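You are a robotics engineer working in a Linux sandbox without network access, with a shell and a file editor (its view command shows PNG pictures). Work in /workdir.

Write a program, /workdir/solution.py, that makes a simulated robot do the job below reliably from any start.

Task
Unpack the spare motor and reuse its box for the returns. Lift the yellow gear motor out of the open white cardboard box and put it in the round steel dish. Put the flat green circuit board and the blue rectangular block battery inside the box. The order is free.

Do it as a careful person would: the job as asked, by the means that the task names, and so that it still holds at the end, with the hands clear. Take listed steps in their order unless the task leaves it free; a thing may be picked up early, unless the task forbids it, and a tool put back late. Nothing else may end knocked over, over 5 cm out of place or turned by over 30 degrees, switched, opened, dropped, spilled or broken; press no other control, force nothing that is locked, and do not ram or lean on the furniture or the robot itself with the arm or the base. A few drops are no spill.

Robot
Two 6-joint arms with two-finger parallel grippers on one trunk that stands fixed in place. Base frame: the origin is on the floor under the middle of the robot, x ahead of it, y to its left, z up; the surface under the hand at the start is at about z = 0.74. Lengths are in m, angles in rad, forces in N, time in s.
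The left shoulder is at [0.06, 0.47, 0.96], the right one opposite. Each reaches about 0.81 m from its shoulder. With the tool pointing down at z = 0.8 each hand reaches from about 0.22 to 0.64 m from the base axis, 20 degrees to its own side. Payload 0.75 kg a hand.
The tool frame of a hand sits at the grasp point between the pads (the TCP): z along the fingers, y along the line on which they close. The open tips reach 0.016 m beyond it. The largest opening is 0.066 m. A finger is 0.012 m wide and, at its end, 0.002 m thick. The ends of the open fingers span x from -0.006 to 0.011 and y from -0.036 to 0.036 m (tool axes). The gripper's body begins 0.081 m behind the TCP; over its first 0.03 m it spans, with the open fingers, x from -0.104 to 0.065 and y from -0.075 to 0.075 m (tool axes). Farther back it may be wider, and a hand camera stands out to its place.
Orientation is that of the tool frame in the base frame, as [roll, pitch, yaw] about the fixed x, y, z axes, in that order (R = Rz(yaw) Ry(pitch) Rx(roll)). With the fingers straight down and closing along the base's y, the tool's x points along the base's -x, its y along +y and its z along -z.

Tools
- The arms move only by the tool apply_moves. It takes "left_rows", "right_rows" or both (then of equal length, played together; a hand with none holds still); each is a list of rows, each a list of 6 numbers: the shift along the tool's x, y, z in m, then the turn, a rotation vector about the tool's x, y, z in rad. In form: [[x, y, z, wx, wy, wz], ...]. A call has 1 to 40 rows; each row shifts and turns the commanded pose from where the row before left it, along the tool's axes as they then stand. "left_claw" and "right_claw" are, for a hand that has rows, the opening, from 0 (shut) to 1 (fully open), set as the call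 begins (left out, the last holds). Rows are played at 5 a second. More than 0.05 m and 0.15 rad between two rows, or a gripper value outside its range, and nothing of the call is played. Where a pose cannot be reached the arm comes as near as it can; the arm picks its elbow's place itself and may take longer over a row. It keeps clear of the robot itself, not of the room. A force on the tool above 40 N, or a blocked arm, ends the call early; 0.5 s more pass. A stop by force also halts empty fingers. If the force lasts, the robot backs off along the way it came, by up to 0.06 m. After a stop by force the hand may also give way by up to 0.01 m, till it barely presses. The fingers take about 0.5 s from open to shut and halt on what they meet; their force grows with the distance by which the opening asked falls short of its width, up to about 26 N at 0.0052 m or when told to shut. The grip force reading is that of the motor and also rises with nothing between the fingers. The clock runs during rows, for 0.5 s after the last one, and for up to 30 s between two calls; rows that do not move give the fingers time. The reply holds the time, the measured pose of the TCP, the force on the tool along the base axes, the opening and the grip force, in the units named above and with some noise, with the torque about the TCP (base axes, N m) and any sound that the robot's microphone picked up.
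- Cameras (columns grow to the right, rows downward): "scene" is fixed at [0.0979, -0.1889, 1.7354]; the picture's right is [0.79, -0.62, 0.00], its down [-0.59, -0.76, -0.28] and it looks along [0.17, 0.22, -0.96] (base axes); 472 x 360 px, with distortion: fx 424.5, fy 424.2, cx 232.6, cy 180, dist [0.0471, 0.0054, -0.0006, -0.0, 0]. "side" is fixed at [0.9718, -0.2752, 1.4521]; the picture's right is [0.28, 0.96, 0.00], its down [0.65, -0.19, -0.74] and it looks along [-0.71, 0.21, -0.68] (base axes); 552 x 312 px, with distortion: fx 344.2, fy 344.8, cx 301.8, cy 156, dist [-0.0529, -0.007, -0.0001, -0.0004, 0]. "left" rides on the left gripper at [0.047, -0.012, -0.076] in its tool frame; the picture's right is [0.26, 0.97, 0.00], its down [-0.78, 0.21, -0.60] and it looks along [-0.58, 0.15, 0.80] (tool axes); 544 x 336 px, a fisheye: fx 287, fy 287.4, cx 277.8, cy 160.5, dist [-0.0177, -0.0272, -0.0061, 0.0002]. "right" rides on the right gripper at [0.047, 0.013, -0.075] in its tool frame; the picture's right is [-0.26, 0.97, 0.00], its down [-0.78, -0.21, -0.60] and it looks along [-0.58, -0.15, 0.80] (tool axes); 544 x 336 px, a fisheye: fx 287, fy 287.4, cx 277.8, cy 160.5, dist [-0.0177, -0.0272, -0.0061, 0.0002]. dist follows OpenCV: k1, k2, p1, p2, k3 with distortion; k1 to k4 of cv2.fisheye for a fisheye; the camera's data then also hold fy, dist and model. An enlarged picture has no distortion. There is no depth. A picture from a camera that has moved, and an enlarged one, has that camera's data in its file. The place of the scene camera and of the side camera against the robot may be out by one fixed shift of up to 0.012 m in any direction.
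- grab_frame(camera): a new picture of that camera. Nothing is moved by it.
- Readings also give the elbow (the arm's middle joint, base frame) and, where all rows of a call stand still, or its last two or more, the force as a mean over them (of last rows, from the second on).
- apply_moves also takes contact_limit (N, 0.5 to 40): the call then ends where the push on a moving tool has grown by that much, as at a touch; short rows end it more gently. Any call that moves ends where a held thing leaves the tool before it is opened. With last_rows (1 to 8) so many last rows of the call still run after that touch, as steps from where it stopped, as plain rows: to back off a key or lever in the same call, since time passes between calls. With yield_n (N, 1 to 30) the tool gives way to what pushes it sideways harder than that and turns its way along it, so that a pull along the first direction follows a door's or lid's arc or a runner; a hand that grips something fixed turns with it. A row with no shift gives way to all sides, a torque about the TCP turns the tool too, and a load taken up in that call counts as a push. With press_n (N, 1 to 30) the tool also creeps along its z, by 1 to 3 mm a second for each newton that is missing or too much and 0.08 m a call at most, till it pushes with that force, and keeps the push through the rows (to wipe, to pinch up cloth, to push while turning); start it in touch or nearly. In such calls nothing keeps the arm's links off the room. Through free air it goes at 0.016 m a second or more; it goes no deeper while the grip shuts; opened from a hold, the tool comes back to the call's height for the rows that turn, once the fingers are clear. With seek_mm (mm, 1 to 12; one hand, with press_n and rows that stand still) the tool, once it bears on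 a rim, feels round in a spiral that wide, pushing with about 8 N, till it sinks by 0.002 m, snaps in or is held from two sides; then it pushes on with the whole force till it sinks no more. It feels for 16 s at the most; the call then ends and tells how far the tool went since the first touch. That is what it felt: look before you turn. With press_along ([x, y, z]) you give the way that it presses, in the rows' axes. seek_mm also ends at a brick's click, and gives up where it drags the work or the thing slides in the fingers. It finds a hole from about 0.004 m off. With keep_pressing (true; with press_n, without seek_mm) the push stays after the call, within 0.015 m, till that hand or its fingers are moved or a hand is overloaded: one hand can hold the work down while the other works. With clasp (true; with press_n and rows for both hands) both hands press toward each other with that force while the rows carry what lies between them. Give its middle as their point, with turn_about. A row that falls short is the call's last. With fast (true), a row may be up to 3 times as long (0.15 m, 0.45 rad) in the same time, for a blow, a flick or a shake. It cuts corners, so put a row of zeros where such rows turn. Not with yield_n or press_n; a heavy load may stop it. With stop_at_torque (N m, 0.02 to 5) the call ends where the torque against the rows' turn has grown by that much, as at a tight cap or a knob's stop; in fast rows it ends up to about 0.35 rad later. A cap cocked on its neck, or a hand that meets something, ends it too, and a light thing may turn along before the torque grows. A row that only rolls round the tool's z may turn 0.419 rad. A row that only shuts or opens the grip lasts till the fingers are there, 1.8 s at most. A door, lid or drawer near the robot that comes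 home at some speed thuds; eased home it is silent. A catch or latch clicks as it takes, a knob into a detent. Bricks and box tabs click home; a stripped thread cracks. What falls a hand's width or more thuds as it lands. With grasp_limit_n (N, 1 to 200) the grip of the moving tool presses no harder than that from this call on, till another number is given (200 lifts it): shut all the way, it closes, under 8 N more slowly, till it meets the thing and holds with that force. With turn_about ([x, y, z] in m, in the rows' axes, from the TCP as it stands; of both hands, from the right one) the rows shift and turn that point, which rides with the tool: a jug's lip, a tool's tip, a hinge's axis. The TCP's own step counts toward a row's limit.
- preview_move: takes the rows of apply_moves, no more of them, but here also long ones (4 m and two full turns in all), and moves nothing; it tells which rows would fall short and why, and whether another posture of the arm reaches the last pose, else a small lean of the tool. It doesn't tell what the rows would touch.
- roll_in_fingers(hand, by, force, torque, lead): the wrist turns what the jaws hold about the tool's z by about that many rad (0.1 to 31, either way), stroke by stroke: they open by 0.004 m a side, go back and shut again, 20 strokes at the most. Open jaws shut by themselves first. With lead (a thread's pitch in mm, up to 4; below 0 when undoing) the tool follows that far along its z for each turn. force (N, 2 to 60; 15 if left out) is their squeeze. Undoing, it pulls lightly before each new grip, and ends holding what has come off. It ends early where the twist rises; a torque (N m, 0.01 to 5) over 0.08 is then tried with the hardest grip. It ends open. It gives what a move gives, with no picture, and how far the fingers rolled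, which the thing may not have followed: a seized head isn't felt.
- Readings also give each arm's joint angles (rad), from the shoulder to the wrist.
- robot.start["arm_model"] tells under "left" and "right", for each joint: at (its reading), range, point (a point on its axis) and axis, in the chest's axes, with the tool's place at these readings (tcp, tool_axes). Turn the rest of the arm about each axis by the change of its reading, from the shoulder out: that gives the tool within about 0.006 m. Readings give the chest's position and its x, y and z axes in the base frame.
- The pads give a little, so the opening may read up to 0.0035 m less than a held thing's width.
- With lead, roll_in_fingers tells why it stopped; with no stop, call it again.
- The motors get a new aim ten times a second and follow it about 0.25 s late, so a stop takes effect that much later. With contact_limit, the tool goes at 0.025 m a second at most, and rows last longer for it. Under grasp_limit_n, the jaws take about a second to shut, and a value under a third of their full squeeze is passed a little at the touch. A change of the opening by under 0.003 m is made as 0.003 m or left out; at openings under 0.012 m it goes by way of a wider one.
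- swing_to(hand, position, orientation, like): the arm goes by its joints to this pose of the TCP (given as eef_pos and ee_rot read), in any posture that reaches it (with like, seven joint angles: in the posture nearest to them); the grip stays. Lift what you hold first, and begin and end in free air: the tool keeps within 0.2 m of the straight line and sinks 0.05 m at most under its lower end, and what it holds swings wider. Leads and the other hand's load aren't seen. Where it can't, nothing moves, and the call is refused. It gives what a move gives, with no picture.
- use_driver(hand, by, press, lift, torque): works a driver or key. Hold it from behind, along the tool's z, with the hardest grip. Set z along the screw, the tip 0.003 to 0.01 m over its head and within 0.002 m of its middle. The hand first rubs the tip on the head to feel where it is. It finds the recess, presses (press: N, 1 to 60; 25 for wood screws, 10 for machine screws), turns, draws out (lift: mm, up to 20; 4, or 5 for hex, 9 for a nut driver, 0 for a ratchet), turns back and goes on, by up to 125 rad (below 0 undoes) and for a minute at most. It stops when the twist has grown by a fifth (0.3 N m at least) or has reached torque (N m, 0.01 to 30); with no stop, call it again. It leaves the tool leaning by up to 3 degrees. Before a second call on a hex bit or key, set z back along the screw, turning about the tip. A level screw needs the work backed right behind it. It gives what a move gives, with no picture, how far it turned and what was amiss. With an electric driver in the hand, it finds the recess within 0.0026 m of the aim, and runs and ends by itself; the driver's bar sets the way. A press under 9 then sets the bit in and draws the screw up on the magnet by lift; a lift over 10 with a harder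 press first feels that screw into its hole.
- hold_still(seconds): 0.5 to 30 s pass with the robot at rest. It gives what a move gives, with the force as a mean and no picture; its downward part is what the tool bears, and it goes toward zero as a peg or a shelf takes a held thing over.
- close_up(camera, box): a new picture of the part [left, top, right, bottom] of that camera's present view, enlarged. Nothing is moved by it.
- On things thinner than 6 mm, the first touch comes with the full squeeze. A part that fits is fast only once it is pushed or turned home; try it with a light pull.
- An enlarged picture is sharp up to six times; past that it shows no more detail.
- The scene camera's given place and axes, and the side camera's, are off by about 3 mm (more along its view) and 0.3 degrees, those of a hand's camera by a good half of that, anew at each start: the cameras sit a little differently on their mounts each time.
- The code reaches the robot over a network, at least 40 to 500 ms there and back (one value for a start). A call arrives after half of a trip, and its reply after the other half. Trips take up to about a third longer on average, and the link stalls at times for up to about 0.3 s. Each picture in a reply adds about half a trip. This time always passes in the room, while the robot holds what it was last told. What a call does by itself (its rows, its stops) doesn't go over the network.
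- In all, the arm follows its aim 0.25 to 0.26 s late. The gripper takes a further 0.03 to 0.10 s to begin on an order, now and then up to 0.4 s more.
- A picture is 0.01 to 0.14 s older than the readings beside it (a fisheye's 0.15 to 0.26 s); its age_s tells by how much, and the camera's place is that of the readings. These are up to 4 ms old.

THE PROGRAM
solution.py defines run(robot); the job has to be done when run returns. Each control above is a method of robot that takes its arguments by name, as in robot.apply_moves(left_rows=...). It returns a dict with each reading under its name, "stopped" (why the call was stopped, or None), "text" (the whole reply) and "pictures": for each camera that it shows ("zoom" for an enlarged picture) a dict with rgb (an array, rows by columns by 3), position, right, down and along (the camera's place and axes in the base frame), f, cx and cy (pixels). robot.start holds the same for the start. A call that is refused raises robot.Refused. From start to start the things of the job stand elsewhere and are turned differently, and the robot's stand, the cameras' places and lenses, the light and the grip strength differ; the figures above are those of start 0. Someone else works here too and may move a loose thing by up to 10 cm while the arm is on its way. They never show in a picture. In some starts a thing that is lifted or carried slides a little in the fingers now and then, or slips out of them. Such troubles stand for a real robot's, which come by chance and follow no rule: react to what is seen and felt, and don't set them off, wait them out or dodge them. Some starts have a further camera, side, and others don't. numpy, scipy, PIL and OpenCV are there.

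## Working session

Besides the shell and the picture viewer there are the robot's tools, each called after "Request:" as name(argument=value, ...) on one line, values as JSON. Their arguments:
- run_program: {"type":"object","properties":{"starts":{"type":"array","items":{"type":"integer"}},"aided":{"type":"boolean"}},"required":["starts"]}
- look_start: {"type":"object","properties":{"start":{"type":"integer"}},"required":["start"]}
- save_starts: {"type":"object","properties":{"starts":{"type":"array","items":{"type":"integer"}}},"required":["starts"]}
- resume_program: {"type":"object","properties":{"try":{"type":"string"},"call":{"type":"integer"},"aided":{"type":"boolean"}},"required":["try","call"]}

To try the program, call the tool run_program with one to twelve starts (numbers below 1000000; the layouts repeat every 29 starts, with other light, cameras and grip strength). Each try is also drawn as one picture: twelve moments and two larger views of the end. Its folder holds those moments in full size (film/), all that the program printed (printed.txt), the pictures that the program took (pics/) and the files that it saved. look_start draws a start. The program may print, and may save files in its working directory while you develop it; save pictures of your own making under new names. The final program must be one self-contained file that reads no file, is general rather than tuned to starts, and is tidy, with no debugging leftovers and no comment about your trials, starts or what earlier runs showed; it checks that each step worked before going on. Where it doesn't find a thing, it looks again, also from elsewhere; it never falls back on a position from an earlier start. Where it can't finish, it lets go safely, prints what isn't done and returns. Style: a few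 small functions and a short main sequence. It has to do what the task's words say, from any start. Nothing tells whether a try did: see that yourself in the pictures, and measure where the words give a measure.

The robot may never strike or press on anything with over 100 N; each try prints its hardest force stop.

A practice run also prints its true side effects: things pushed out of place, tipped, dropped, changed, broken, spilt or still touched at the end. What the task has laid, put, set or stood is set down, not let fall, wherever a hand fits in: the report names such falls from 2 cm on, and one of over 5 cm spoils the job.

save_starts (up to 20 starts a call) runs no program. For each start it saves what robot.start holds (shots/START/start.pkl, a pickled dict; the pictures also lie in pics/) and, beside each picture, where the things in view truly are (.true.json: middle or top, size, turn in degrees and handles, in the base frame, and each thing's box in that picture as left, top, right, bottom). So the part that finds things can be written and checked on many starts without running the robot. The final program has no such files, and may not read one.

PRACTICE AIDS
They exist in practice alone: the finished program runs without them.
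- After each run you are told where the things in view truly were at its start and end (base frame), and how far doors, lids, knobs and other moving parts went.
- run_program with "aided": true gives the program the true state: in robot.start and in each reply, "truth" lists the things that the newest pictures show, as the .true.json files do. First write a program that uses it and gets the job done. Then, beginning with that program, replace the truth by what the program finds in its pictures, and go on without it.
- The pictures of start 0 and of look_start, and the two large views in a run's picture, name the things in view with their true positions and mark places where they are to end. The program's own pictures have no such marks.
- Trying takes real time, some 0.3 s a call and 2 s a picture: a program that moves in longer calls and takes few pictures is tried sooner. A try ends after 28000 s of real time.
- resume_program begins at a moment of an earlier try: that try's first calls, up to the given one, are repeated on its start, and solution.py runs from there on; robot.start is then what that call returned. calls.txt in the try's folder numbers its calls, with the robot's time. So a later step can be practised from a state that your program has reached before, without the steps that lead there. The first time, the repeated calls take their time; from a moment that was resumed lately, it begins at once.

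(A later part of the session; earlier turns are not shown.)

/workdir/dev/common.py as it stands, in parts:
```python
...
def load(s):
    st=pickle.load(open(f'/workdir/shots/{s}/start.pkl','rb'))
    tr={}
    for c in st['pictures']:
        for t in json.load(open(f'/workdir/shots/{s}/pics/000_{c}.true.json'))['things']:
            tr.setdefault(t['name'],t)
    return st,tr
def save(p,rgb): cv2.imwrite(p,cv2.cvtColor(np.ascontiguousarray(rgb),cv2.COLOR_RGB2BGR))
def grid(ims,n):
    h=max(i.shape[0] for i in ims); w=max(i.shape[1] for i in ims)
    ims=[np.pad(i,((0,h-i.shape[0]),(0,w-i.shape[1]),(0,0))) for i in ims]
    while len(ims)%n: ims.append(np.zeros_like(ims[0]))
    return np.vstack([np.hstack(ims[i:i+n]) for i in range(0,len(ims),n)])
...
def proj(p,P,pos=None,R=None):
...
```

Request:
run_program(starts=[1,3,10,2])

```text
start 1: the program ran to its end; ended at 91 s after 78 calls; force stops 0; side effects: none; picture: runs/004_start1/film.png
truly, at the start (base frame, m): gear motor middle [0.373, 0.009, 0.766], turned 19.0 degrees; parts dish top [0.342, 0.34, 0.754], turned -94.0 degrees; blinker kit board middle [0.618, 0.055, 0.746], turned 28.0 degrees; spares box middle [0.37, 0.01, 0.788], turned 19.0 degrees; block battery middle [0.387, -0.262, 0.764], turned -138.0 degrees; soldering iron middle [0.506, 0.236, 0.78], turned -90.0 degrees; steel parts dish middle [0.342, 0.34, 0.761], turned -94.0 degrees; iron stand middle [0.505, 0.222, 0.763], turned -90.0 degrees; foam pad middle [0.37, 0.01, 0.748], turned 19.0 degrees; tin of brass wool middle [0.59, 0.215, 0.755], turned -90.0 degrees; iron cord middle [0.583, 0.325, 0.751]; reel of solder middle [0.607, 0.15, 0.755], turned 150.0 degrees; green rechargeable cell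 middle [0.496, 0.0, 0.748], turned -90.0 degrees; orange rechargeable cell middle [0.511, 0.0, 0.748], turned -90.0 degrees; blue rechargeable cell middle [0.526, 0.0, 0.748], turned -90.0 degrees; cell tray middle [0.52, 0.0, 0.744], turned -90.0 degrees
truly, at the end (base frame, m): gear motor middle [0.373, 0.009, 0.766], turned 19.0 degrees; parts dish top [0.342, 0.34, 0.754], turned -94.0 degrees; blinker kit board middle [0.618, 0.055, 0.746], turned 28.0 degrees; spares box middle [0.37, 0.01, 0.788], turned 19.0 degrees; block battery middle [0.387, -0.262, 0.764], turned -138.0 degrees; spares box lid middle [0.33, -0.4, 0.744], turned -90.0 degrees; steel parts dish middle [0.342, 0.34, 0.761], turned -94.0 degrees; supply lead plug middle [0.513, 0.469, 0.768], turned -90.0 degrees; LED lamp board middle [0.505, 0.45, 0.749], turned -90.0 degrees; nail brush middle [0.5, 0.62, 0.757], turned -80.0 degrees; microfibre cloth middle [0.339, 0.758, 0.761], its own corners [[0.384, 0.861, 0.743], [0.42, 0.745, 0.743], [0.289, 0.628, 0.743], [0.339, 0.817, 0.804]], 28% lying open; red test lead middle [0.49, -0.294, 0.746]
truly, parts that move: motor axle turns from 0 (shut) to 360 (open) degrees: -0 at the start, -0 to -0 on the way, -0 at the end; heat dial turns from 0 (shut) to 270 (open) degrees: 0 at the start, 0 to 0 on the way, 0 at the end; station power key slides from 0 (shut) to 2 (open) mm: -0 at the start, -0 to -0 on the way, -0 at the end; voltage dial turns from 0 (shut) to 270 (open) degrees: 0 at the start, 0 to 0 on the way, 0 at the end; meter dial turns from 0 (shut) to 270 (open) degrees: 0 at the start, 0 to 0 on the way, 0 at the end
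6 [11.5, -14.0, -4.9] 0.0661 []
left to [0.45 0.   0.87] err [-1.3  0.3  1.1] [ 0.2  0.  -0.1] None 37.2 [-14.0, 18.6, 0.1] 0.0661 []
left to [0.54 0.02 0.87] err [-1.4 -0.1  3.3] [ 0.4  0.2 -0.1] None 38.9 [-14.6, 13.3, 1.7] 0.0661 []
left to [0.54 0.02 0.83] err [ 1.3 -2.5  9.1] [-0.1 -0.4 -0.1] None 40.3 [4.4, -4.6, 5.1] 0.0661 []
left to [0.45 0.25 0.87] err [ -1.8  -4.6 -12.2] [0.4 1.  0.1] None 42.7 [16.5, -10.1, -4.7] 0.0661 []
left to [0.3  0.3  0.87] err [ 0.3  1.2 -3.3] [0.1 0.7 0. ] None 44.6 [14.1, -8.0, -3.4] 0.0661 []
left to [0.3  0.3  0.95] err [-3.5  0.9 -7.9] [ 0.5  1.1 -0.1] None 46.0 [0.6, 0.6, -10.4] 0.0661 []
left to [0.25 0.47 1.08] err [ 0.6 -1.2 -4.5] [-0.6  1.  -0.3] None 47.9 [0.0, -0.7, -9.1] 0.0661 []
right to [ 0.3  -0.3   0.95] err [-5.  -4.3  1.1] [ 0.6  0.3 -0.4] None 50.0 [-9.7, -8.8, -1.1] 0.0661 []
right to [ 0.3  -0.3   0.87] err [0.9 1.3 8.4] [ 1.  -0.6 -0.2] None 51.4 [2.4, 2.1, 7.7] 0.0661 []
right to [ 0.3  -0.3   0.87] err [1.4 1.2 3.3] [ 0.7 -0.4 -0.5] None 54.7 [2.3, -0.6, 5.3] 0.0661 []
right to [ 0.3  -0.3   0.87] err [0.4 1.7 2.5] [ 0.7 -0.2  0.2] None 59.7 [-0.6, -1.0, 2.3] 0.0661 []
right to [ 0.3  -0.12  0.87] err [ 0.2 -1.3  1.9] [ 0.2 -0.  -0.6] None 63.4 [-1.7, -3.3, 2.0] 0.0661 []
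right to [ 0.3  -0.12  0.95] err [ -2.2  -1.7 -13.4] [-1.3  1.  -0.2] None 64.9 [-1.2, -1.2, -9.6] 0.0661 []
right to [0.33 0.   0.9 ] err [0.1 0.5 2.8] [ 0.4  0.  -0.3] None 66.7 [-13.9, -24.6, -3.8] 0.0661 []
right to [0.33 0.   0.9 ] err [0.2 1.2 1.8] [ 0.4 -0.1 -0.3] None 70.0 [0.5, -0.4, 2.5] 0.0661 []
right to [0.33 0.   0.9 ] err [0.4 0.4 2. ] [ 0.2 -0.1  0.3] None 75.4 [-5.5, -10.7, -1.1] 0.0661 []
right to [ 0.4  -0.1   0.87] err [ -2.7  -1.3 -14.3] [-0.9  1.2 -0.1] None 78.5 [11.2, 12.1, -5.2] 0.0661 []
right to [0.45 0.   0.87] err [-3.  -2.6  0.4] [-0.2  0.5 -0.2] None 80.1 [-16.2, -19.5, 1.0] 0.0661 []
right to [ 0.54 -0.02  0.87] err [-3.3  2.2  1.4] [0.  0.2 0.3] None 81.8 [-9.7, -8.4, 3.3] 0.0661 []
right to [ 0.54 -0.02  0.83] err [0.1 3.7 7.8] [ 0.5 -0.3  0.3] None 83.2 [4.2, 5.0, 5.9] 0.0661 []
right to [ 0.45 -0.25  0.87] err [ -0.7   3.  -13.7] [-0.1  1.1  0.1] None 85.7 [16.7, 9.5, -6.1] 0.0661 []
right to [ 0.3  -0.3   0.87] err [-1.6 -1.1 -5.3] [-0.1  1.   0.1] None 87.5 [14.0, 7.4, -3.5] 0.0661 []
right to [ 0.3  -0.3   0.95] err [-3.2 -3.2 -8.7] [-0.3  1.4  0. ] None 88.9 [-1.3, 1.2, -11.2] 0.0661 []
right to [ 0.25 -0.47  1.08] err [-1.4  2.9 -7.9] [1.  1.2 0.3] None 90.7 [1.5, 0.5, -10.7] 0.0661 []

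start 3: the program ran to its end; ended at 102 s after 78 calls; force stops 0; side effects: none; picture: runs/004_start3/film.png
truly, at the start (base frame, m): gear motor middle [0.323, -0.001, 0.766], turned -1.0 degrees; parts dish top [0.303, 0.241, 0.754], turned -83.0 degrees; blinker kit board middle [0.611, -0.053, 0.746], turned 73.0 degrees; spares box middle [0.32, 0.001, 0.788], turned -1.0 degrees; block battery middle [0.344, -0.254, 0.764], turned -87.0 degrees; foam pad middle [0.32, 0.001, 0.748], turned -1.0 degrees; green rechargeable cell middle [0.496, -0.1, 0.748], turned -90.0 degrees; orange rechargeable cell middle [0.511, -0.1, 0.748], turned -90.0 degrees; red probe middle [0.478, -0.215, 0.745], turned -90.0 degrees; blue rechargeable cell middle [0.526, -0.1, 0.748], turned -90.0 degrees; cell tray middle [0.52, -0.1, 0.744], turned -90.0 degrees; purple rechargeable cell middle [0.541, -0.1, 0.748], turned -90.0 degrees; black probe middle [0.52, -0.215, 0.745], turned -90.0 degrees; steel parts dish middle [0.303, 0.241, 0.761], turned -83.0 degrees; soldering iron middle [0.506, 0.136, 0.78], turned -90.0 degrees; chip carrier foam middle [0.625, -0.145, 0.744], turned -90.0 degrees
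truly, at the end (base frame, m): gear motor middle [0.323, -0.001, 0.766], turned -1.0 degrees; parts dish top [0.303, 0.241, 0.754], turned -83.0 degrees; blinker kit board middle [0.611, -0.053, 0.746], turned 73.0 degrees; spares box middle [0.32, 0.001, 0.788], turned -1.0 degrees; block battery middle [0.344, -0.254, 0.764], turned -87.0 degrees; spares box lid middle [0.33, -0.5, 0.744], turned -90.0 degrees; microfibre cloth middle [0.339, 0.658, 0.761], its own corners [[0.384, 0.761, 0.743], [0.42, 0.645, 0.743], [0.289, 0.528, 0.743], [0.339, 0.717, 0.804]], 28% lying open; steel parts dish middle [0.303, 0.241, 0.761], turned -83.0 degrees; nail brush middle [0.5, 0.52, 0.757], turned -80.0 degrees; red test lead middle [0.49, -0.394, 0.746]; supply lead plug middle [0.513, 0.369, 0.768], turned -90.0 degrees; red test lead plug middle [0.56, -0.41, 0.779], turned -90.0 degrees; LED lamp board middle [0.505, 0.35, 0.749], turned -90.0 degrees; black test lead plug middle [0.56, -0.38, 0.779], turned -90.0 degrees
truly, parts that move: motor axle turns from 0 (shut) to 360 (open) degrees: -0 at the start, -0 to -0 on the way, -0 at the end; heat dial turns from 0 (shut) to 270 (open) degrees: 0 at the start, 0 to 0 on the way, 0 at the end; voltage dial turns from 0 (shut) to 270 (open) degrees: 0 at the start, 0 to 0 on the way, 0 at the end; supply power key slides from 0 (shut) to 2 (open) mm: -0 at the start, -0 to -0 on the way, -0 at the end; station power key slides from 0 (shut) to 2 (open) mm: -0 at the start, -0 to -0 on the way, -0 at the end
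[ 1.3  1.5 -0.7] None 40.2 [15.0, -16.6, -2.4] 0.066 []
left to [0.45 0.   0.87] err [-0.8  3.2  2.3] [0.2 0.6 0.1] None 42.1 [-13.2, 17.8, -0.1] 0.066 []
left to [0.54 0.02 0.87] err [-2.7 -0.6  2. ] [ 0.5  0.7 -0.3] None 44.1 [-16.3, 15.0, 2.3] 0.066 []
left to [0.54 0.02 0.83] err [-0.2 -2.9  7. ] [-0.4  0.3 -0.3] None 45.8 [0.7, -1.5, 5.0] 0.066 []
left to [0.45 0.25 0.87] err [ -2.1  -4.  -10.8] [ 0.   1.4 -0.3] None 48.5 [14.6, -9.2, -4.4] 0.066 []
left to [0.3  0.3  0.87] err [-1.7 -1.7 -4. ] [ 0.2  0.9 -0.1] None 50.6 [11.8, -7.6, -3.9] 0.066 []
left to [0.3  0.3  0.95] err [-3.9 -0.3 -8.4] [ 0.5  1.3 -0.2] None 52.4 [0.6, -2.1, -9.7] 0.066 []
left to [0.25 0.47 1.08] err [ 1.4  1.1 -5.2] [-0.8  1.2 -0.4] None 54.5 [3.7, -1.0, -6.8] 0.066 []
right to [ 0.3  -0.3   0.95] err [-1.1 -1.4  1.8] [ 0.4  0.3 -0.3] None 56.7 [-8.8, -7.4, -2.4] 0.066 []
right to [ 0.3  -0.3   0.87] err [2.7 4.  6.9] [ 0.9 -0.4  0. ] None 58.5 [1.6, 0.7, 7.2] 0.066 []
right to [ 0.3  -0.3   0.87] err [1.4 2.9 3.9] [ 0.9 -0.5  0. ] None 62.0 [1.2, 2.3, 4.5] 0.066 []
right to [ 0.3  -0.3   0.87] err [0.5 1.2 2.6] [ 0.8 -0.4 -0.1] None 67.3 [2.7, 1.4, 3.6] 0.066 []
right to [ 0.3  -0.12  0.87] err [ 0.3 -1.8  3.1] [ 0.5 -0.2 -0.4] None 71.2 [-7.2, -10.6, 0.5] 0.066 []
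right to [ 0.3  -0.12  0.95] err [ -0.4  -2.  -12.1] [-1.   0.8 -0.2] None 73.0 [-0.4, -0.6, -9.2] 0.066 []
right to [0.33 0.   0.9 ] err [ 1.2 -0.8  4.5] [ 0.3 -0.3 -0.4] None 75.1 [-11.7, -21.0, -3.5] 0.066 []
right to [0.33 0.   0.9 ] err [0.1 0.2 2.6] [ 0.  -0.  -0.2] None 78.6 [1.0, 1.8, 4.0] 0.066 []
right to [0.33 0.   0.9 ] err [0.2 0.2 0.1] [ 0.  -0.2  0.2] None 84.3 [2.9, 4.7, 3.3] 0.066 []
right to [ 0.4  -0.1   0.87] err [ -2.4   0.5 -12.3] [-1.   0.9 -0.1] None 87.7 [13.5, 16.7, -2.7] 0.066 []
right to [0.45 0.   0.87] err [-0.7 -3.1  3.3] [-0.1  0.2 -0.1] None 89.6 [-13.4, -16.4, 0.8] 0.066 []
right to [ 0.54 -0.02  0.87] err [-5.2  1.4  3.7] [-0.2  0.6  0.2] None 91.5 [-16.2, -14.8, 1.7] 0.066 []
right to [ 0.54 -0.02  0.83] err [-2.4  3.   9.8] [ 0.4 -0.   0.1] None 93.2 [1.5, 2.1, 4.0] 0.066 []
right to [ 0.45 -0.25  0.87] err [-1.7  3.1 -8.2] [-0.   1.2  0.2] None 96.0 [12.4, 8.1, -4.3] 0.066 []
right to [ 0.3  -0.3   0.87] err [ 0.4  0.9 -3.5] [ 0.1  0.7 -0. ] None 98.1 [11.3, 6.5, -2.8] 0.066 []
right to [ 0.3  -0.3   0.95] err [-1.9 -1.1 -6.3] [0.  1.  0.1] None 99.8 [-0.1, 0.5, -9.1] 0.066 []
right to [ 0.25 -0.47  1.08] err [-0.9  0.3 -5.1] [0.8 0.7 0.1] None 101.9 [1.4, 0.5, -7.1] 0.066 []

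start 10: the program ran to its end; ended at 104 s after 78 calls; force stops 0; side effects: none; picture: runs/004_start10/film.png
truly, at the start (base frame, m): gear motor middle [0.401, 0.008, 0.766], turned -163.0 degrees; parts dish top [0.36, 0.177, 0.754], turned -82.0 degrees; blinker kit board middle [0.532, -0.031, 0.746], turned -128.0 degrees; spares box middle [0.404, 0.007, 0.788], turned -163.0 degrees; block battery middle [0.421, -0.216, 0.764], turned 137.0 degrees; steel parts dish middle [0.36, 0.177, 0.761], turned -82.0 degrees; foam pad middle [0.404, 0.007, 0.748], turned -163.0 degrees; soldering iron middle [0.606, 0.136, 0.78], turned -90.0 degrees; iron stand middle [0.605, 0.122, 0.763], turned -90.0 degrees; green rechargeable cell middle [0.596, -0.1, 0.748], turned -90.0 degrees; red probe middle [0.578, -0.215, 0.745], turned -90.0 degrees; orange rechargeable cell middle [0.611, -0.1, 0.748], turned -90.0 degrees; blue rechargeable cell middle [0.626, -0.1, 0.748], turned -90.0 degrees; cell tray middle [0.62, -0.1, 0.744], turned -90.0 degrees; purple rechargeable cell middle [0.641, -0.1, 0.748], turned -90.0 degrees; black probe middle [0.62, -0.215, 0.745], turned -90.0 degrees
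truly, at the end (base frame, m): gear motor middle [0.387, -0.013, 0.766], turned -177.0 degrees; parts dish top [0.36, 0.177, 0.754], turned -82.0 degrees; blinker kit board middle [0.532, -0.031, 0.746], turned -128.0 degrees; spares box middle [0.389, -0.015, 0.788], turned -177.0 degrees; block battery middle [0.421, -0.216, 0.764], turned 137.0 degrees; spares box lid middle [0.43, -0.5, 0.744], turned -90.0 degrees; microfibre cloth middle [0.439, 0.658, 0.761], its own corners [[0.484, 0.761, 0.743], [0.52, 0.645, 0.743], [0.389, 0.528, 0.743], [0.439, 0.717, 0.804]], 28% lying open
truly, parts that move: motor axle turns from 0 (shut) to 360 (open) degrees: -0 at the start, -0 to -0 on the way, -0 at the end; voltage dial turns from 0 (shut) to 270 (open) degrees: 0 at the start, 0 to 0 on the way, 0 at the end
9 -0.4] None 41.2 [15.7, -17.0, -2.0] 0.066 []
left to [0.45 0.   0.87] err [-1.3  2.8  1.5] [0.4 0.3 0.1] None 43.1 [-13.8, 18.1, -0.1] 0.066 []
left to [0.54 0.02 0.87] err [-3.   0.   2.1] [ 0.1  0.3 -0.2] None 45.1 [-13.5, 13.6, 1.5] 0.066 []
left to [0.54 0.02 0.83] err [-0.1 -3.2  8.3] [-0.4 -0.2 -0.1] None 46.8 [3.1, -4.2, 4.9] 0.066 []
left to [0.45 0.25 0.87] err [ 0.6 -2.7 -9.3] [0.  0.8 0.1] None 49.6 [14.9, -10.4, -4.3] 0.066 []
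left to [0.3  0.3  0.87] err [ 1.1 -0.2 -1.3] [-0.1  0.6  0.1] None 51.8 [12.6, -6.8, -1.9] 0.066 []
left to [0.3  0.3  0.95] err [-3.6  1.7 -5. ] [0.2 0.9 0. ] None 53.5 [-0.1, 0.7, -9.1] 0.066 []
left to [0.25 0.47 1.08] err [-1.5 -0.1 -6.5] [-0.8  0.9 -0.3] None 55.7 [1.3, -0.5, -8.3] 0.066 []
right to [ 0.3  -0.3   0.95] err [-3.2 -2.2  2.3] [ 0.4 -0.1 -0.4] None 58.0 [-10.9, -7.9, -2.1] 0.066 []
right to [ 0.3  -0.3   0.87] err [2.5 2.7 7.3] [ 1.  -0.8 -0.1] None 59.8 [1.8, 1.4, 8.0] 0.066 []
right to [ 0.3  -0.3   0.87] err [2.3 2.5 4.7] [ 0.7 -0.7 -0.2] None 63.3 [-0.4, -0.4, 4.6] 0.066 []
right to [ 0.3  -0.3   0.87] err [1.9 2.1 4.2] [ 0.9 -0.5  0.2] None 68.7 [0.6, 0.2, 1.5] 0.066 []
right to [ 0.3  -0.12  0.87] err [ 0.4 -2.3  3.3] [ 0.4 -0.4 -0.6] None 72.6 [-8.9, -14.7, -2.1] 0.066 []
right to [ 0.3  -0.12  0.95] err [ -0.7  -3.2 -13. ] [-1.6  0.9 -0.2] None 74.4 [-1.9, -2.1, -10.3] 0.066 []
right to [0.33 0.   0.9 ] err [-0.1 -0.7  2.7] [ 0.1 -0.4 -0. ] None 76.5 [-13.1, -23.5, -3.9] 0.066 []
right to [0.33 0.   0.9 ] err [ 0.2 -0.4  2.8] [-0.  -0.4 -0.2] None 80.1 [-5.6, -7.2, 0.6] 0.066 []
right to [0.33 0.   0.9 ] err [0.9 0.2 2.9] [ 0.  -0.5  0.3] None 85.8 [-6.3, -12.4, -0.4] 0.066 []
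right to [ 0.4  -0.1   0.87] err [ -1.6   1.1 -13.4] [-1.2  1.1  0.1] None 89.2 [17.1, 18.2, -2.9] 0.066 []
right to [0.45 0.   0.87] err [-1.1 -3.   3. ] [-0.3  0.2 -0.1] None 91.2 [-15.8, -20.4, 0.4] 0.066 []
right to [ 0.54 -0.02  0.87] err [-1.2 -0.6  2.8] [-0.2  0.3  0.3] None 93.1 [-13.9, -12.4, 2.3] 0.066 []
right to [ 0.54 -0.02  0.83] err [1.2 2.7 7.9] [ 0.3 -0.2  0.2] None 94.9 [1.8, 2.8, 5.9] 0.066 []
right to [ 0.45 -0.25  0.87] err [-0.4  3.7 -9.9] [-0.2  1.1  0.2] None 97.7 [17.1, 10.9, -5.0] 0.066 []
right to [ 0.3  -0.3   0.87] err [ 1.3  0.3 -3. ] [-0.   0.8 -0.1] None 99.9 [13.6, 9.5, -1.9] 0.066 []
right to [ 0.3  -0.3   0.95] err [-2.  -2.6 -6.8] [-0.4  1.1 -0.1] None 101.6 [1.3, 0.5, -10.3] 0.066 []
right to [ 0.25 -0.47  1.08] err [ 0.   1.8 -6.8] [1.  1.  0.3] None 103.8 [1.3, -0.1, -8.6] 0.066 []

start 2: the program ran to its end; ended at 138 s after 78 calls; force stops 0; side effects: none; picture: runs/004_start2/film.png
truly, at the start (base frame, m): gear motor middle [0.358, -0.091, 0.766], turned 38.0 degrees; parts dish top [0.302, 0.16, 0.754], turned 164.0 degrees; blinker kit board middle [0.506, 0.026, 0.746], turned -163.0 degrees; spares box middle [0.355, -0.091, 0.788], turned 38.0 degrees; block battery middle [0.335, -0.269, 0.764], turned 24.0 degrees; foam pad middle [0.355, -0.091, 0.748], turned 38.0 degrees; red probe middle [0.478, -0.165, 0.745], turned -90.0 degrees; black probe middle [0.52, -0.165, 0.745], turned -90.0 degrees; steel parts dish middle [0.302, 0.16, 0.761], turned 164.0 degrees; red test lead middle [0.49, -0.344, 0.746]; black test lead plug middle [0.56, -0.33, 0.779], turned -90.0 degrees; black test lead middle [0.552, -0.278, 0.746]; green rechargeable cell middle [0.496, -0.05, 0.748],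 turned -90.0 degrees; red test lead plug middle [0.56, -0.36, 0.779], turned -90.0 degrees; orange rechargeable cell middle [0.511, -0.05, 0.748], turned -90.0 degrees; blue rechargeable cell middle [0.526, -0.05, 0.748], turned -90.0 degrees
truly, at the end (base frame, m): gear motor middle [0.358, -0.091, 0.766], turned 38.0 degrees; parts dish top [0.302, 0.16, 0.754], turned 164.0 degrees; blinker kit board middle [0.506, 0.026, 0.746], turned -163.0 degrees; spares box middle [0.355, -0.091, 0.788], turned 38.0 degrees; block battery middle [0.335, -0.269, 0.764], turned 24.0 degrees; spares box lid middle [0.33, -0.45, 0.744], turned -90.0 degrees; supply lead plug middle [0.513, 0.419, 0.768], turned -90.0 degrees; microfibre cloth middle [0.339, 0.708, 0.761], its own corners [[0.384, 0.811, 0.743], [0.42, 0.695, 0.743], [0.289, 0.578, 0.743], [0.339, 0.767, 0.804]], 28% lying open; nail brush middle [0.5, 0.57, 0.757], turned -80.0 degrees; LED lamp board middle [0.505, 0.4, 0.749], turned -90.0 degrees; red test lead middle [0.49, -0.344, 0.746]; red test lead plug middle [0.56, -0.36, 0.779], turned -90.0 degrees
truly, parts that move: voltage dial turns from 0 (shut) to 270 (open) degrees: 0 at the start, 0 to 0 on the way, 0 at the end; motor axle turns from 0 (shut) to 360 (open) degrees: -0 at the start, -0 to -0 on the way, -0 at the end; station power key slides from 0 (shut) to 2 (open) mm: -0 at the start, -0 to -0 on the way, -0 at the end; meter dial turns from 0 (shut) to 270 (open) degrees: 0 at the start, 0 to 0 on the way, 0 at the end
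55.0 [14.7, -15.2, -3.0] 0.066 []
left to [0.45 0.   0.87] err [-0.2  1.4  4.5] [0.2 0.3 0.2] None 57.8 [-13.7, 17.0, 0.7] 0.066 []
left to [0.54 0.02 0.87] err [-2.5 -2.6  7.3] [-0.5 -0.1 -0.2] None 60.6 [-2.5, 1.2, 5.0] 0.066 []
left to [0.54 0.02 0.83] err [-0.7 -3.5  9.1] [-0.5 -0.2 -0. ] None 63.3 [3.5, -2.4, 5.2] 0.066 []
left to [0.45 0.25 0.87] err [ -1.8  -2.9 -11. ] [-0.2  1.2 -0.2] None 66.9 [14.3, -8.7, -4.8] 0.066 []
left to [0.3  0.3  0.87] err [ 0.2  0.  -2.8] [-0.3  0.7  0.1] None 70.0 [11.5, -5.7, -2.7] 0.066 []
left to [0.3  0.3  0.95] err [-2.6  0.8 -7.1] [-0.2  1.   0.1] None 72.6 [0.8, 0.8, -8.9] 0.066 []
left to [0.25 0.47 1.08] err [-0.2  0.  -6.4] [-1.2  0.7 -0.4] None 75.6 [1.7, 0.3, -8.4] 0.066 []
right to [ 0.3  -0.3   0.95] err [-2.6 -2.2  2.3] [ 0.3 -0.1 -0.4] None 78.2 [-9.1, -9.0, -1.2] 0.066 []
right to [ 0.3  -0.3   0.87] err [2.5 1.3 5.3] [ 0.6 -0.7 -0.4] None 80.8 [1.1, 1.8, 6.7] 0.066 []
right to [ 0.3  -0.3   0.87] err [1.9 1.2 3.8] [ 0.4 -0.7 -0.4] None 85.2 [-2.8, -3.0, 3.3] 0.066 []
right to [ 0.3  -0.3   0.87] err [0.8 1.2 3.1] [ 0.4 -0.5  0.4] None 91.4 [-3.1, -0.5, 3.1] 0.066 []
right to [ 0.3  -0.12  0.87] err [ 1. -1.  3.] [ 0.2 -0.4 -0.4] None 96.3 [-8.6, -13.5, -0.5] 0.066 []
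right to [ 0.3  -0.12  0.95] err [  0.   -2.  -14.2] [-1.6  0.7 -0.3] None 99.0 [1.3, -0.3, -9.0] 0.066 []
right to [0.33 0.   0.9 ] err [ 2.  -2.   2.6] [-0.1 -0.3 -0.2] None 102.0 [-13.1, -21.9, -2.3] 0.066 []
right to [0.33 0.   0.9 ] err [ 1.8 -1.6  2.4] [ 0.  -0.3 -0.4] None 106.5 [-7.5, -13.0, 0.5] 0.066 []
right to [0.33 0.   0.9 ] err [ 1.3 -0.3  2.4] [ 0.1 -0.3  0.2] None 113.1 [-8.0, -15.8, -0.8] 0.066 []
right to [ 0.4  -0.1   0.87] err [ -2.   -0.2 -15. ] [-1.5  1.4 -0.1] None 117.4 [15.1, 17.7, -2.6] 0.066 []
right to [0.45 0.   0.87] err [-0.1 -1.6  2.6] [-0.4  0.1 -0.1] None 120.2 [-14.6, -18.2, 1.6] 0.066 []
right to [ 0.54 -0.02  0.87] err [-1.7  0.3  1.3] [-0.5  0.3  0.2] None 123.0 [-18.2, -16.0, 2.4] 0.066 []
right to [ 0.54 -0.02  0.83] err [0.7 2.6 7.9] [ 0.1 -0.4  0.3] None 125.6 [2.1, 3.1, 5.8] 0.066 []
right to [ 0.45 -0.25  0.87] err [ -1.    2.  -11.5] [-0.1  1.  -0.1] None 129.3 [16.2, 9.1, -4.7] 0.066 []
right to [ 0.3  -0.3   0.87] err [ 1.6 -0.1 -4.8] [-0.4  0.7 -0.1] None 132.3 [13.7, 7.2, -3.4] 0.066 []
right to [ 0.3  -0.3   0.95] err [-1.9 -1.7 -8.3] [-0.6  0.9 -0.1] None 134.9 [2.1, 0.5, -10.6] 0.066 []
right to [ 0.25 -0.47  1.08] err [-0.5  0.6 -6.3] [0.8 0.8 0.4] None 138.0 [2.5, 0.3, -8.1] 0.066 []
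```

```bash
cd /workdir/dev; cat > ortho.py <<'EOF'
from common import *
import sys
def ortho(p,x0,x1,y0,y1,res,z=.74,**k):
    xs=np.arange(x1,x0,-res); ys=np.arange(y1,y0,-res)
    X,Y=np.meshgrid(xs,ys,indexing='ij')
    uv=proj(p,np.c_[X.ravel(),Y.ravel(),np.full(X.size,z)],**k).reshape(*X.shape,2).astype(np.float32)
    return cv2.remap(p['rgb'],uv[...,0],uv[...,1],cv2.INTER_LINEAR)
def band(im,a,b):
    g=np.log(im.astype(np.float32).mean(2)+8)
    return cv2.GaussianBlur(g,(0,0),a)-cv2.GaussianBlur(g,(0,0),b)
if __name__=='__main__':
    ims=[]
    for s in (1,2):
        L=pickle.load(open(f'../runs/004_start{s}/log.pkl','rb'))
        tiles=[e[2]['pictures']['zoom'] for e in L if e[0]=='tile']
        hands=[e[2]['pictures'][e[1]] for e in L if e[0]=='grab']
        print([t['f'] for t in tiles])
        R=(.22,.42,-.42,-.2,.0005)
        a=ortho(tiles[0],*R); b=ortho(hands[17],*R)
        ims+=[a,b]+[np.dstack([np.clip(128+band(i,1.5,8)*2500,0,255).astype(np.uint8)]*3) for i in (a,b)]
    save('h.png',grid(ims,4))
EOF
python3 ortho.py
```

```text
[1962.6, 1937.4, 1957.1, 1959.0, 1940.9, 1962.6, 1961.4, 1962.9]
[1308.2, 1312.7, 1303.7, 1311.8, 1316.3, 1315.4, 1307.3, 1316.9]
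```

View /workdir/dev/h.png

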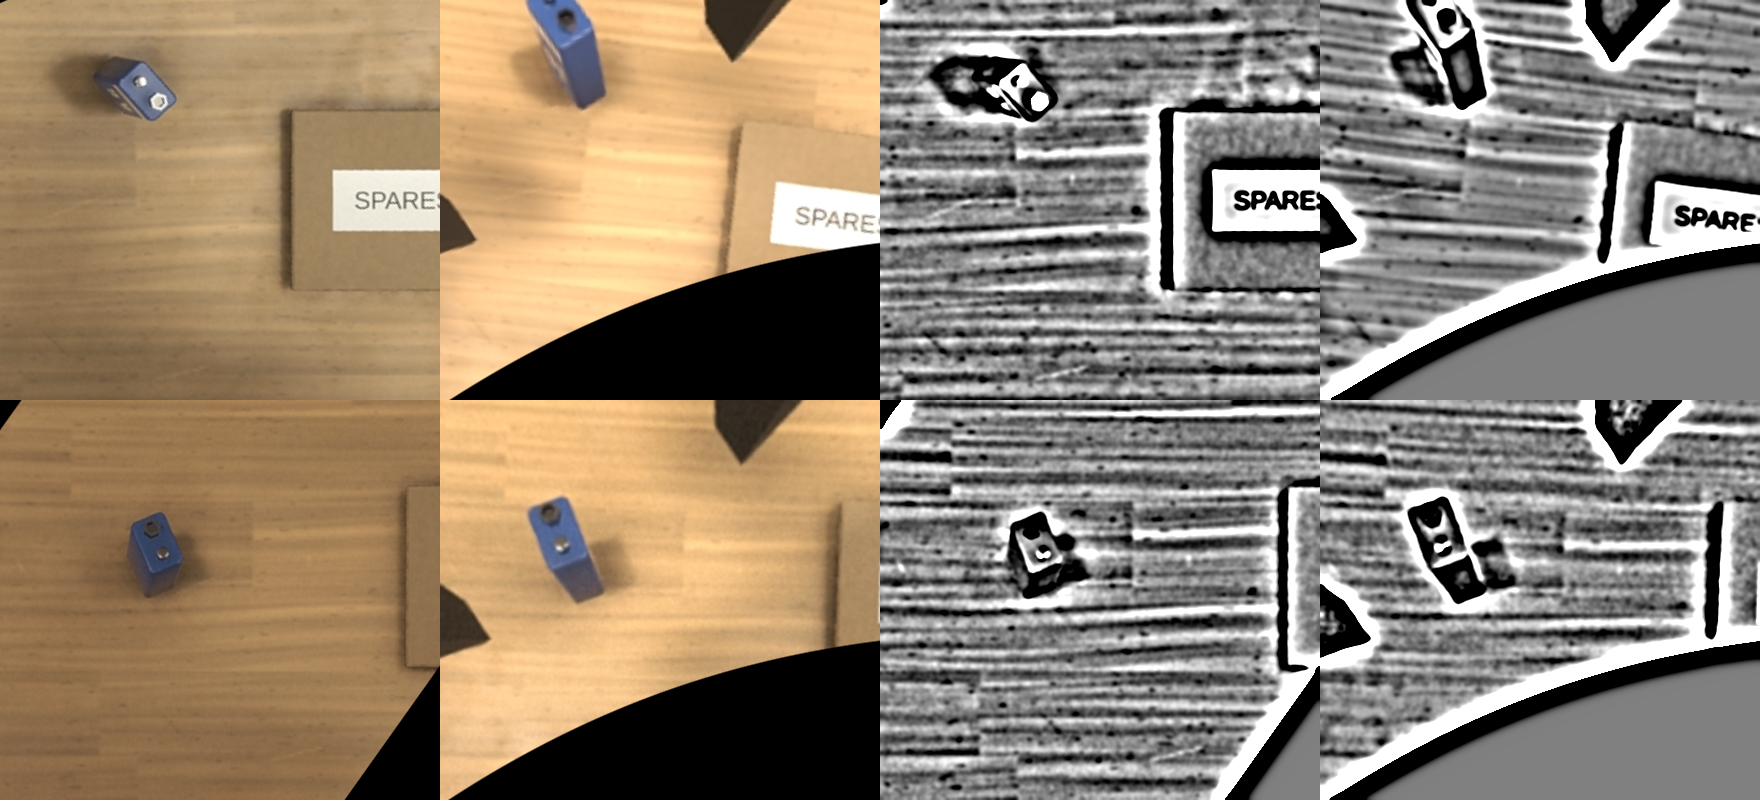

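```bash
cd /workdir/dev; cat > reg.py <<'EOF'
from common import *
from scipy.optimize import least_squares
import time
TZ=.74; RES=.001; X0,Y0=.05,-.6; NX,NY=800,1250
def cam(p): 
    R=np.c_[p['right'],p['down'],p['along']]
    return np.array(p['position']),Rot.from_matrix(R).as_matrix()
def ortho(p,pos,R,i0,i1,j0,j1,z=TZ):
    X,Y=np.meshgrid(X0+np.arange(i0,i1)*RES,Y0+np.arange(j0,j1)*RES,indexing='ij')
    P=np.stack([X,Y,np.full_like(X,z)],-1).reshape(-1,3)
    uv=proj(p,P,pos,R).reshape(*X.shape,2).astype(np.float32)
    H,W=p['rgb'].shape[:2]
    ok=(uv[...,0]>1)&(uv[...,0]<W-2)&(uv[...,1]>1)&(uv[...,1]<H-2)&(((P-pos)@R[:,2]).reshape(X.shape)>.01)
    return cv2.remap(cv2.GaussianBlur(p['rgb'].astype(np.float32),(0,0),.7),uv[...,0],uv[...,1],cv2.INTER_LINEAR),ok
def blur(a,s): return cv2.GaussianBlur(a,(0,0),s)
def grain(rgb,ok):
    g=np.log(rgb[...,1]+rgb[...,2]+8)
    r,gg,b=rgb[...,0],rgb[...,1],rgb[...,2]
    wood=ok&(r>b*1.15)&(r>gg)&(gg>b)&(r<gg*1.7)&(r>45)
    e=np.abs(g-blur(g,2.5))
    wood&=~(cv2.dilate((blur(e,1)>.07).astype(np.uint8),np.ones((3,3)))>0)
    w=cv2.erode(wood.astype(np.uint8),np.ones((5,5))).astype(np.float32)
    t=g-blur(g*w,2.5)/(blur(w,2.5)+1e-4)
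    t=t*w
    t/=np.sqrt(blur(t*t,8)/(blur(w,8)+1e-3))+.003
    return np.clip(t,-2.5,2.5),w
def table_map(tiles):
    T=np.zeros((NX,NY),np.float32); Wt=np.zeros((NX,NY),np.float32)
    for p in tiles:
        im,ok=ortho(p,*cam(p),0,NX,0,NY); t,w=grain(im,ok); T+=t; Wt+=w
    return T/np.maximum(Wt,1),np.minimum(Wt,1)
def matches(p,pos,R,T,rad,half=18,stride=14):
    h=pos[2]-TZ; reach=min(1.5*h+.05,.32)
    c=pos+R[:,2]*h*.6
    ci,cj=int((c[0]-X0)/RES),int((c[1]-Y0)/RES); n=int(reach/RES)
    i0,i1,j0,j1=max(ci-n,rad),min(ci+n,NX-rad),max(cj-n,rad),min(cj+n,NY-rad)
    im,ok=ortho(p,pos,R,i0,i1,j0,j1); t,w=grain(im,ok)
    out=[]
    for i in range(half,i1-i0-half,stride):
        for j in range(half,j1-j0-half,stride):
            if w[i-half:i+half+1,j-half:j+half+1].mean()<.6: continue
            I,J=i+i0,j+j0
            ref=T[I-half-rad:I+half+rad+1,J-half-rad:J+half+rad+1]
            pt=t[i-half:i+half+1,j-half:j+half+1]
            s=cv2.matchTemplate(ref,pt,cv2.TM_CCORR)/(np.sqrt((pt*pt).sum()*pt.size)+1e-6)
            a,b=np.unravel_index(s.argmax(),s.shape)
            if s[a,b]<.25 or min(a,b)==0 or max(a,b)==2*rad: continue
            da=(s[a-1,b]-s[a+1,b])/(2*(s[a-1,b]+s[a+1,b]-2*s[a,b])); db=(s[a,b-1]-s[a,b+1])/(2*(s[a,b-1]+s[a,b+1]-2*s[a,b]))
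            out.append([X0+I*RES,Y0+J*RES,X0+(I+a+da-rad)*RES,Y0+(J+b+db-rad)*RES,s[a,b]])
    return np.array(out).reshape(-1,5)
def jac(M,pos):
    d=np.c_[M[:,:2],np.full(len(M),TZ)]-pos
    def flow(v): return v[:,:2]-d[:,:2]*(v[:,2]/d[:,2])[:,None]
    return np.stack([flow(np.broadcast_to(e,d.shape)) for e in np.eye(3)]+[flow(np.cross(e,d)) for e in np.eye(3)],-1)
def solve(M,pos,R,tol,rng):
    J=jac(M,pos); y=M[:,2:4]-M[:,:2]
    prior=np.diag([1/.012]*3+[1/.08]*3)*.001
    idx=rng.integers(len(M),size=(600,3))
    A=J[idx].reshape(-1,6,6); B=y[idx].reshape(-1,6,1)
    x=np.linalg.solve(A.transpose(0,2,1)@A+prior@prior,A.transpose(0,2,1)@B)[...,0]
    e=np.linalg.norm(np.einsum('nij,kj->kni',J,x)-y,axis=2)
    x=x[np.maximum(0,1-e/tol).sum(1).argmax()]
    for k in range(6):
        e=np.linalg.norm(J@x-y,axis=1); w=np.maximum(0,1-(e/tol)**2)
        A=(J*w[:,None,None]).reshape(-1,6); N=A.T@A+prior@prior*.1
        x=np.linalg.solve(N,A.T@(y*w[:,None]).ravel())
    sd=np.sqrt(np.diag(np.linalg.inv(N)))*.0005
    return pos+x[:3],Rot.from_rotvec(x[3:]).as_matrix()@R,int((e<tol).sum()),np.sqrt((e[e<tol]**2).mean()),sd
def register(p,T,pos,R,verbose=False):
    rng=np.random.default_rng(0); best=None
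    for yaw in (0,.08,-.08):
        R0=Rot.from_euler('z',yaw).as_matrix()@R
        M=matches(p,pos,R0,T,45,stride=18)
        if len(M)<6: continue
        r=solve(M,pos,R0,.004,rng)
        if verbose: print(yaw,len(M),r[2])
        if best is None or r[2]>best[2]: best=r
    if best is None: return None
    for rad,tol in ((10,.002),(4,.0012)):
        M=matches(p,best[0],best[1],T,rad,half=14,stride=10)
        if len(M)<6: return None
        best=solve(M,best[0],best[1],tol,rng)
    return best+(len(M),)
if __name__=='__main__':
    import sys
    out={}
    for s in (1,2,3,10):
        L=pickle.load(open(f'../runs/004_start{s}/log.pkl','rb'))
        T,W=table_map([e[2]['pictures']['zoom'] for e in L if e[0]=='tile'])
        if s==1: save('h.png',np.dstack([np.clip(128+T*50,0,255).astype(np.uint8)]*3))
        for e in L:
            if e[0]!='grab': continue
            h=e[1]; p=e[2]['pictures'][h]; pos,R=cam(p); t=time.time()
            r=register(p,T,pos,R)
            if r is None: print(s,h,'fail'); continue
            tp=np.array(e[3][h+'_eef_pos']); dR=r[1]@R.T
            dt=r[0]+dR@(tp-pos)-tp
            out.setdefault((s,h),[]).append((e[3],pos,R,r))
            if s==1 or r[2]<40: print(s,h[0],np.round(tp,2),'n',r[2],r[5],'rms%.2f'%(r[3]*1e3),'dTCP',np.round(dt*1e3,1),'rot',np.round(np.degrees(Rot.from_matrix(dR).as_rotvec()),1),'%.1fs'%(time.time()-t))
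    pickle.dump(out,open('reg.pkl','wb'))
EOF
python3 reg.py
```

```text
1 l [0.3  0.3  0.95] n 331 456 rms0.57 dTCP [-8.   4.6  1.8] rot [ 0.9 -0.4 -2.9] 0.9s
1 l [0.3  0.3  0.88] n 329 394 rms0.54 dTCP [-9.6  3.6  0.5] rot [ 0.9 -0.7 -3.2] 0.8s
1 l [0.3  0.3  0.87] n 215 274 rms0.48 dTCP [-9.4  2.7  0.1] rot [ 1.  -0.4 -3.3] 0.7s
1 l [0.3  0.3  0.87] n 346 437 rms0.51 dTCP [-8.4  3.8  0.5] rot [ 0.7 -0.5 -3.3] 0.6s
1 l [0.3  0.12 0.87] n 349 417 rms0.47 dTCP [-9.2  3.7  0.3] rot [ 0.4 -0.9 -3.2] 0.6s
1 l [0.3  0.12 0.94] n 439 600 rms0.56 dTCP [-8.4  3.6  0.8] rot [ 0.6 -0.9 -2.9] 0.8s
1 l [0.33 0.   0.9 ] n 367 518 rms0.58 dTCP [-8.9  2.7  0.3] rot [ 0.6 -1.1 -2.7] 0.7s
1 l [ 0.33 -0.    0.9 ] n 387 544 rms0.59 dTCP [-9.7  2.   0.2] rot [ 0.8 -1.  -2.7] 0.7s
1 l [ 0.33 -0.    0.9 ] n 400 503 rms0.53 dTCP [-7.9  2.   0.7] rot [ 0.5 -0.8 -2.8] 0.6s
1 l [0.4  0.1  0.86] n 316 415 rms0.52 dTCP [-9.1  3.1  0.6] rot [ 0.7 -0.7 -2.9] 0.7s
1 l [0.45 0.   0.87] n 354 484 rms0.58 dTCP [-10.1   2.3  -0.2] rot [ 1.1 -1.5 -2.7] 0.7s
1 l [0.54 0.02 0.87] n 238 283 rms0.56 dTCP [-10.8   1.7  -0.9] rot [ 1.6 -1.7 -2.5] 0.5s
1 l [0.54 0.02 0.84] n 197 263 rms0.52 dTCP [-10.9   1.3  -0.7] rot [ 1.6 -1.7 -2.6] 0.4s
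1 l [0.45 0.25 0.86] n 243 312 rms0.50 dTCP [-9.3  3.2  0.5] rot [ 0.9 -0.5 -3.1] 0.7s
1 l [0.3  0.3  0.87] n 303 364 rms0.51 dTCP [-9.1  4.   0.8] rot [ 0.8 -0.6 -3.3] 0.8s
1 l [0.3  0.3  0.94] n 318 455 rms0.57 dTCP [-8.3  5.2  1.1] rot [ 0.7 -0.4 -3.1] 0.9s
1 r [ 0.3  -0.3   0.95] n 720 824 rms0.50 dTCP [-5.1  1.9 -1. ] rot [-2.2 -3.2  5.7] 0.9s
1 r [ 0.3  -0.3   0.88] n 634 697 rms0.48 dTCP [-6.3  4.  -0.6] rot [-1.8 -3.   6.6] 0.8s
1 r [ 0.3  -0.3   0.87] n 622 654 rms0.37 dTCP [-7.   5.7 -0.4] rot [-1.8 -2.8  6.7] 0.7s
1 r [ 0.3  -0.3   0.87] n 388 443 rms0.46 dTCP [-8.   3.1 -0.8] rot [-1.9 -3.   6.7] 0.6s
1 r [ 0.3  -0.12  0.87] n 414 448 rms0.39 dTCP [-7.9  7.9 -0.4] rot [-0.8 -3.4  6.2] 0.7s
1 r [ 0.3  -0.12  0.94] n 594 672 rms0.47 dTCP [-6.6  6.9 -1.5] rot [-1.  -3.6  5.5] 0.8s
1 r [0.33 0.   0.9 ] n 539 596 rms0.44 dTCP [-8.6  9.4 -0.3] rot [-0.8 -3.8  4.8] 0.7s
1 r [0.33 0.   0.9 ] n 473 512 rms0.40 dTCP [-10.2  10.4  -0.1] rot [-0.7 -3.7  4.8] 0.6s
1 r [0.33 0.   0.9 ] n 669 760 rms0.47 dTCP [-9.8  7.6  0.1] rot [-0.9 -3.9  4.8] 0.7s
1 r [ 0.4  -0.1   0.86] n 475 545 rms0.40 dTCP [-7.5  7.5 -0.6] rot [-1.4 -3.5  5.7] 0.7s
1 r [ 0.45 -0.    0.87] n 372 424 rms0.42 dTCP [-11.   10.1   1.2] rot [-2.  -4.5  5.1] 0.6s
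1 r [ 0.54 -0.02  0.87] n 216 256 rms0.43 dTCP [-13.4  12.2   2.1] rot [-3.  -4.6  4.9] 0.5s
1 r [ 0.54 -0.02  0.84] n 231 256 rms0.41 dTCP [-13.7  12.8   2.3] rot [-2.9 -4.6  5.1] 0.4s
1 r [ 0.45 -0.25  0.86] n 472 506 rms0.39 dTCP [-7.1  4.9 -1. ] rot [-2.5 -3.   6.1] 0.7s
1 r [ 0.3  -0.3   0.86] n 577 647 rms0.46 dTCP [-6.2  3.8 -0.7] rot [-1.7 -2.9  6.8] 0.8s
1 r [ 0.3  -0.3   0.94] n 721 827 rms0.49 dTCP [-5.   1.9 -1.2] rot [-2.1 -3.2  5.9] 0.9s
```

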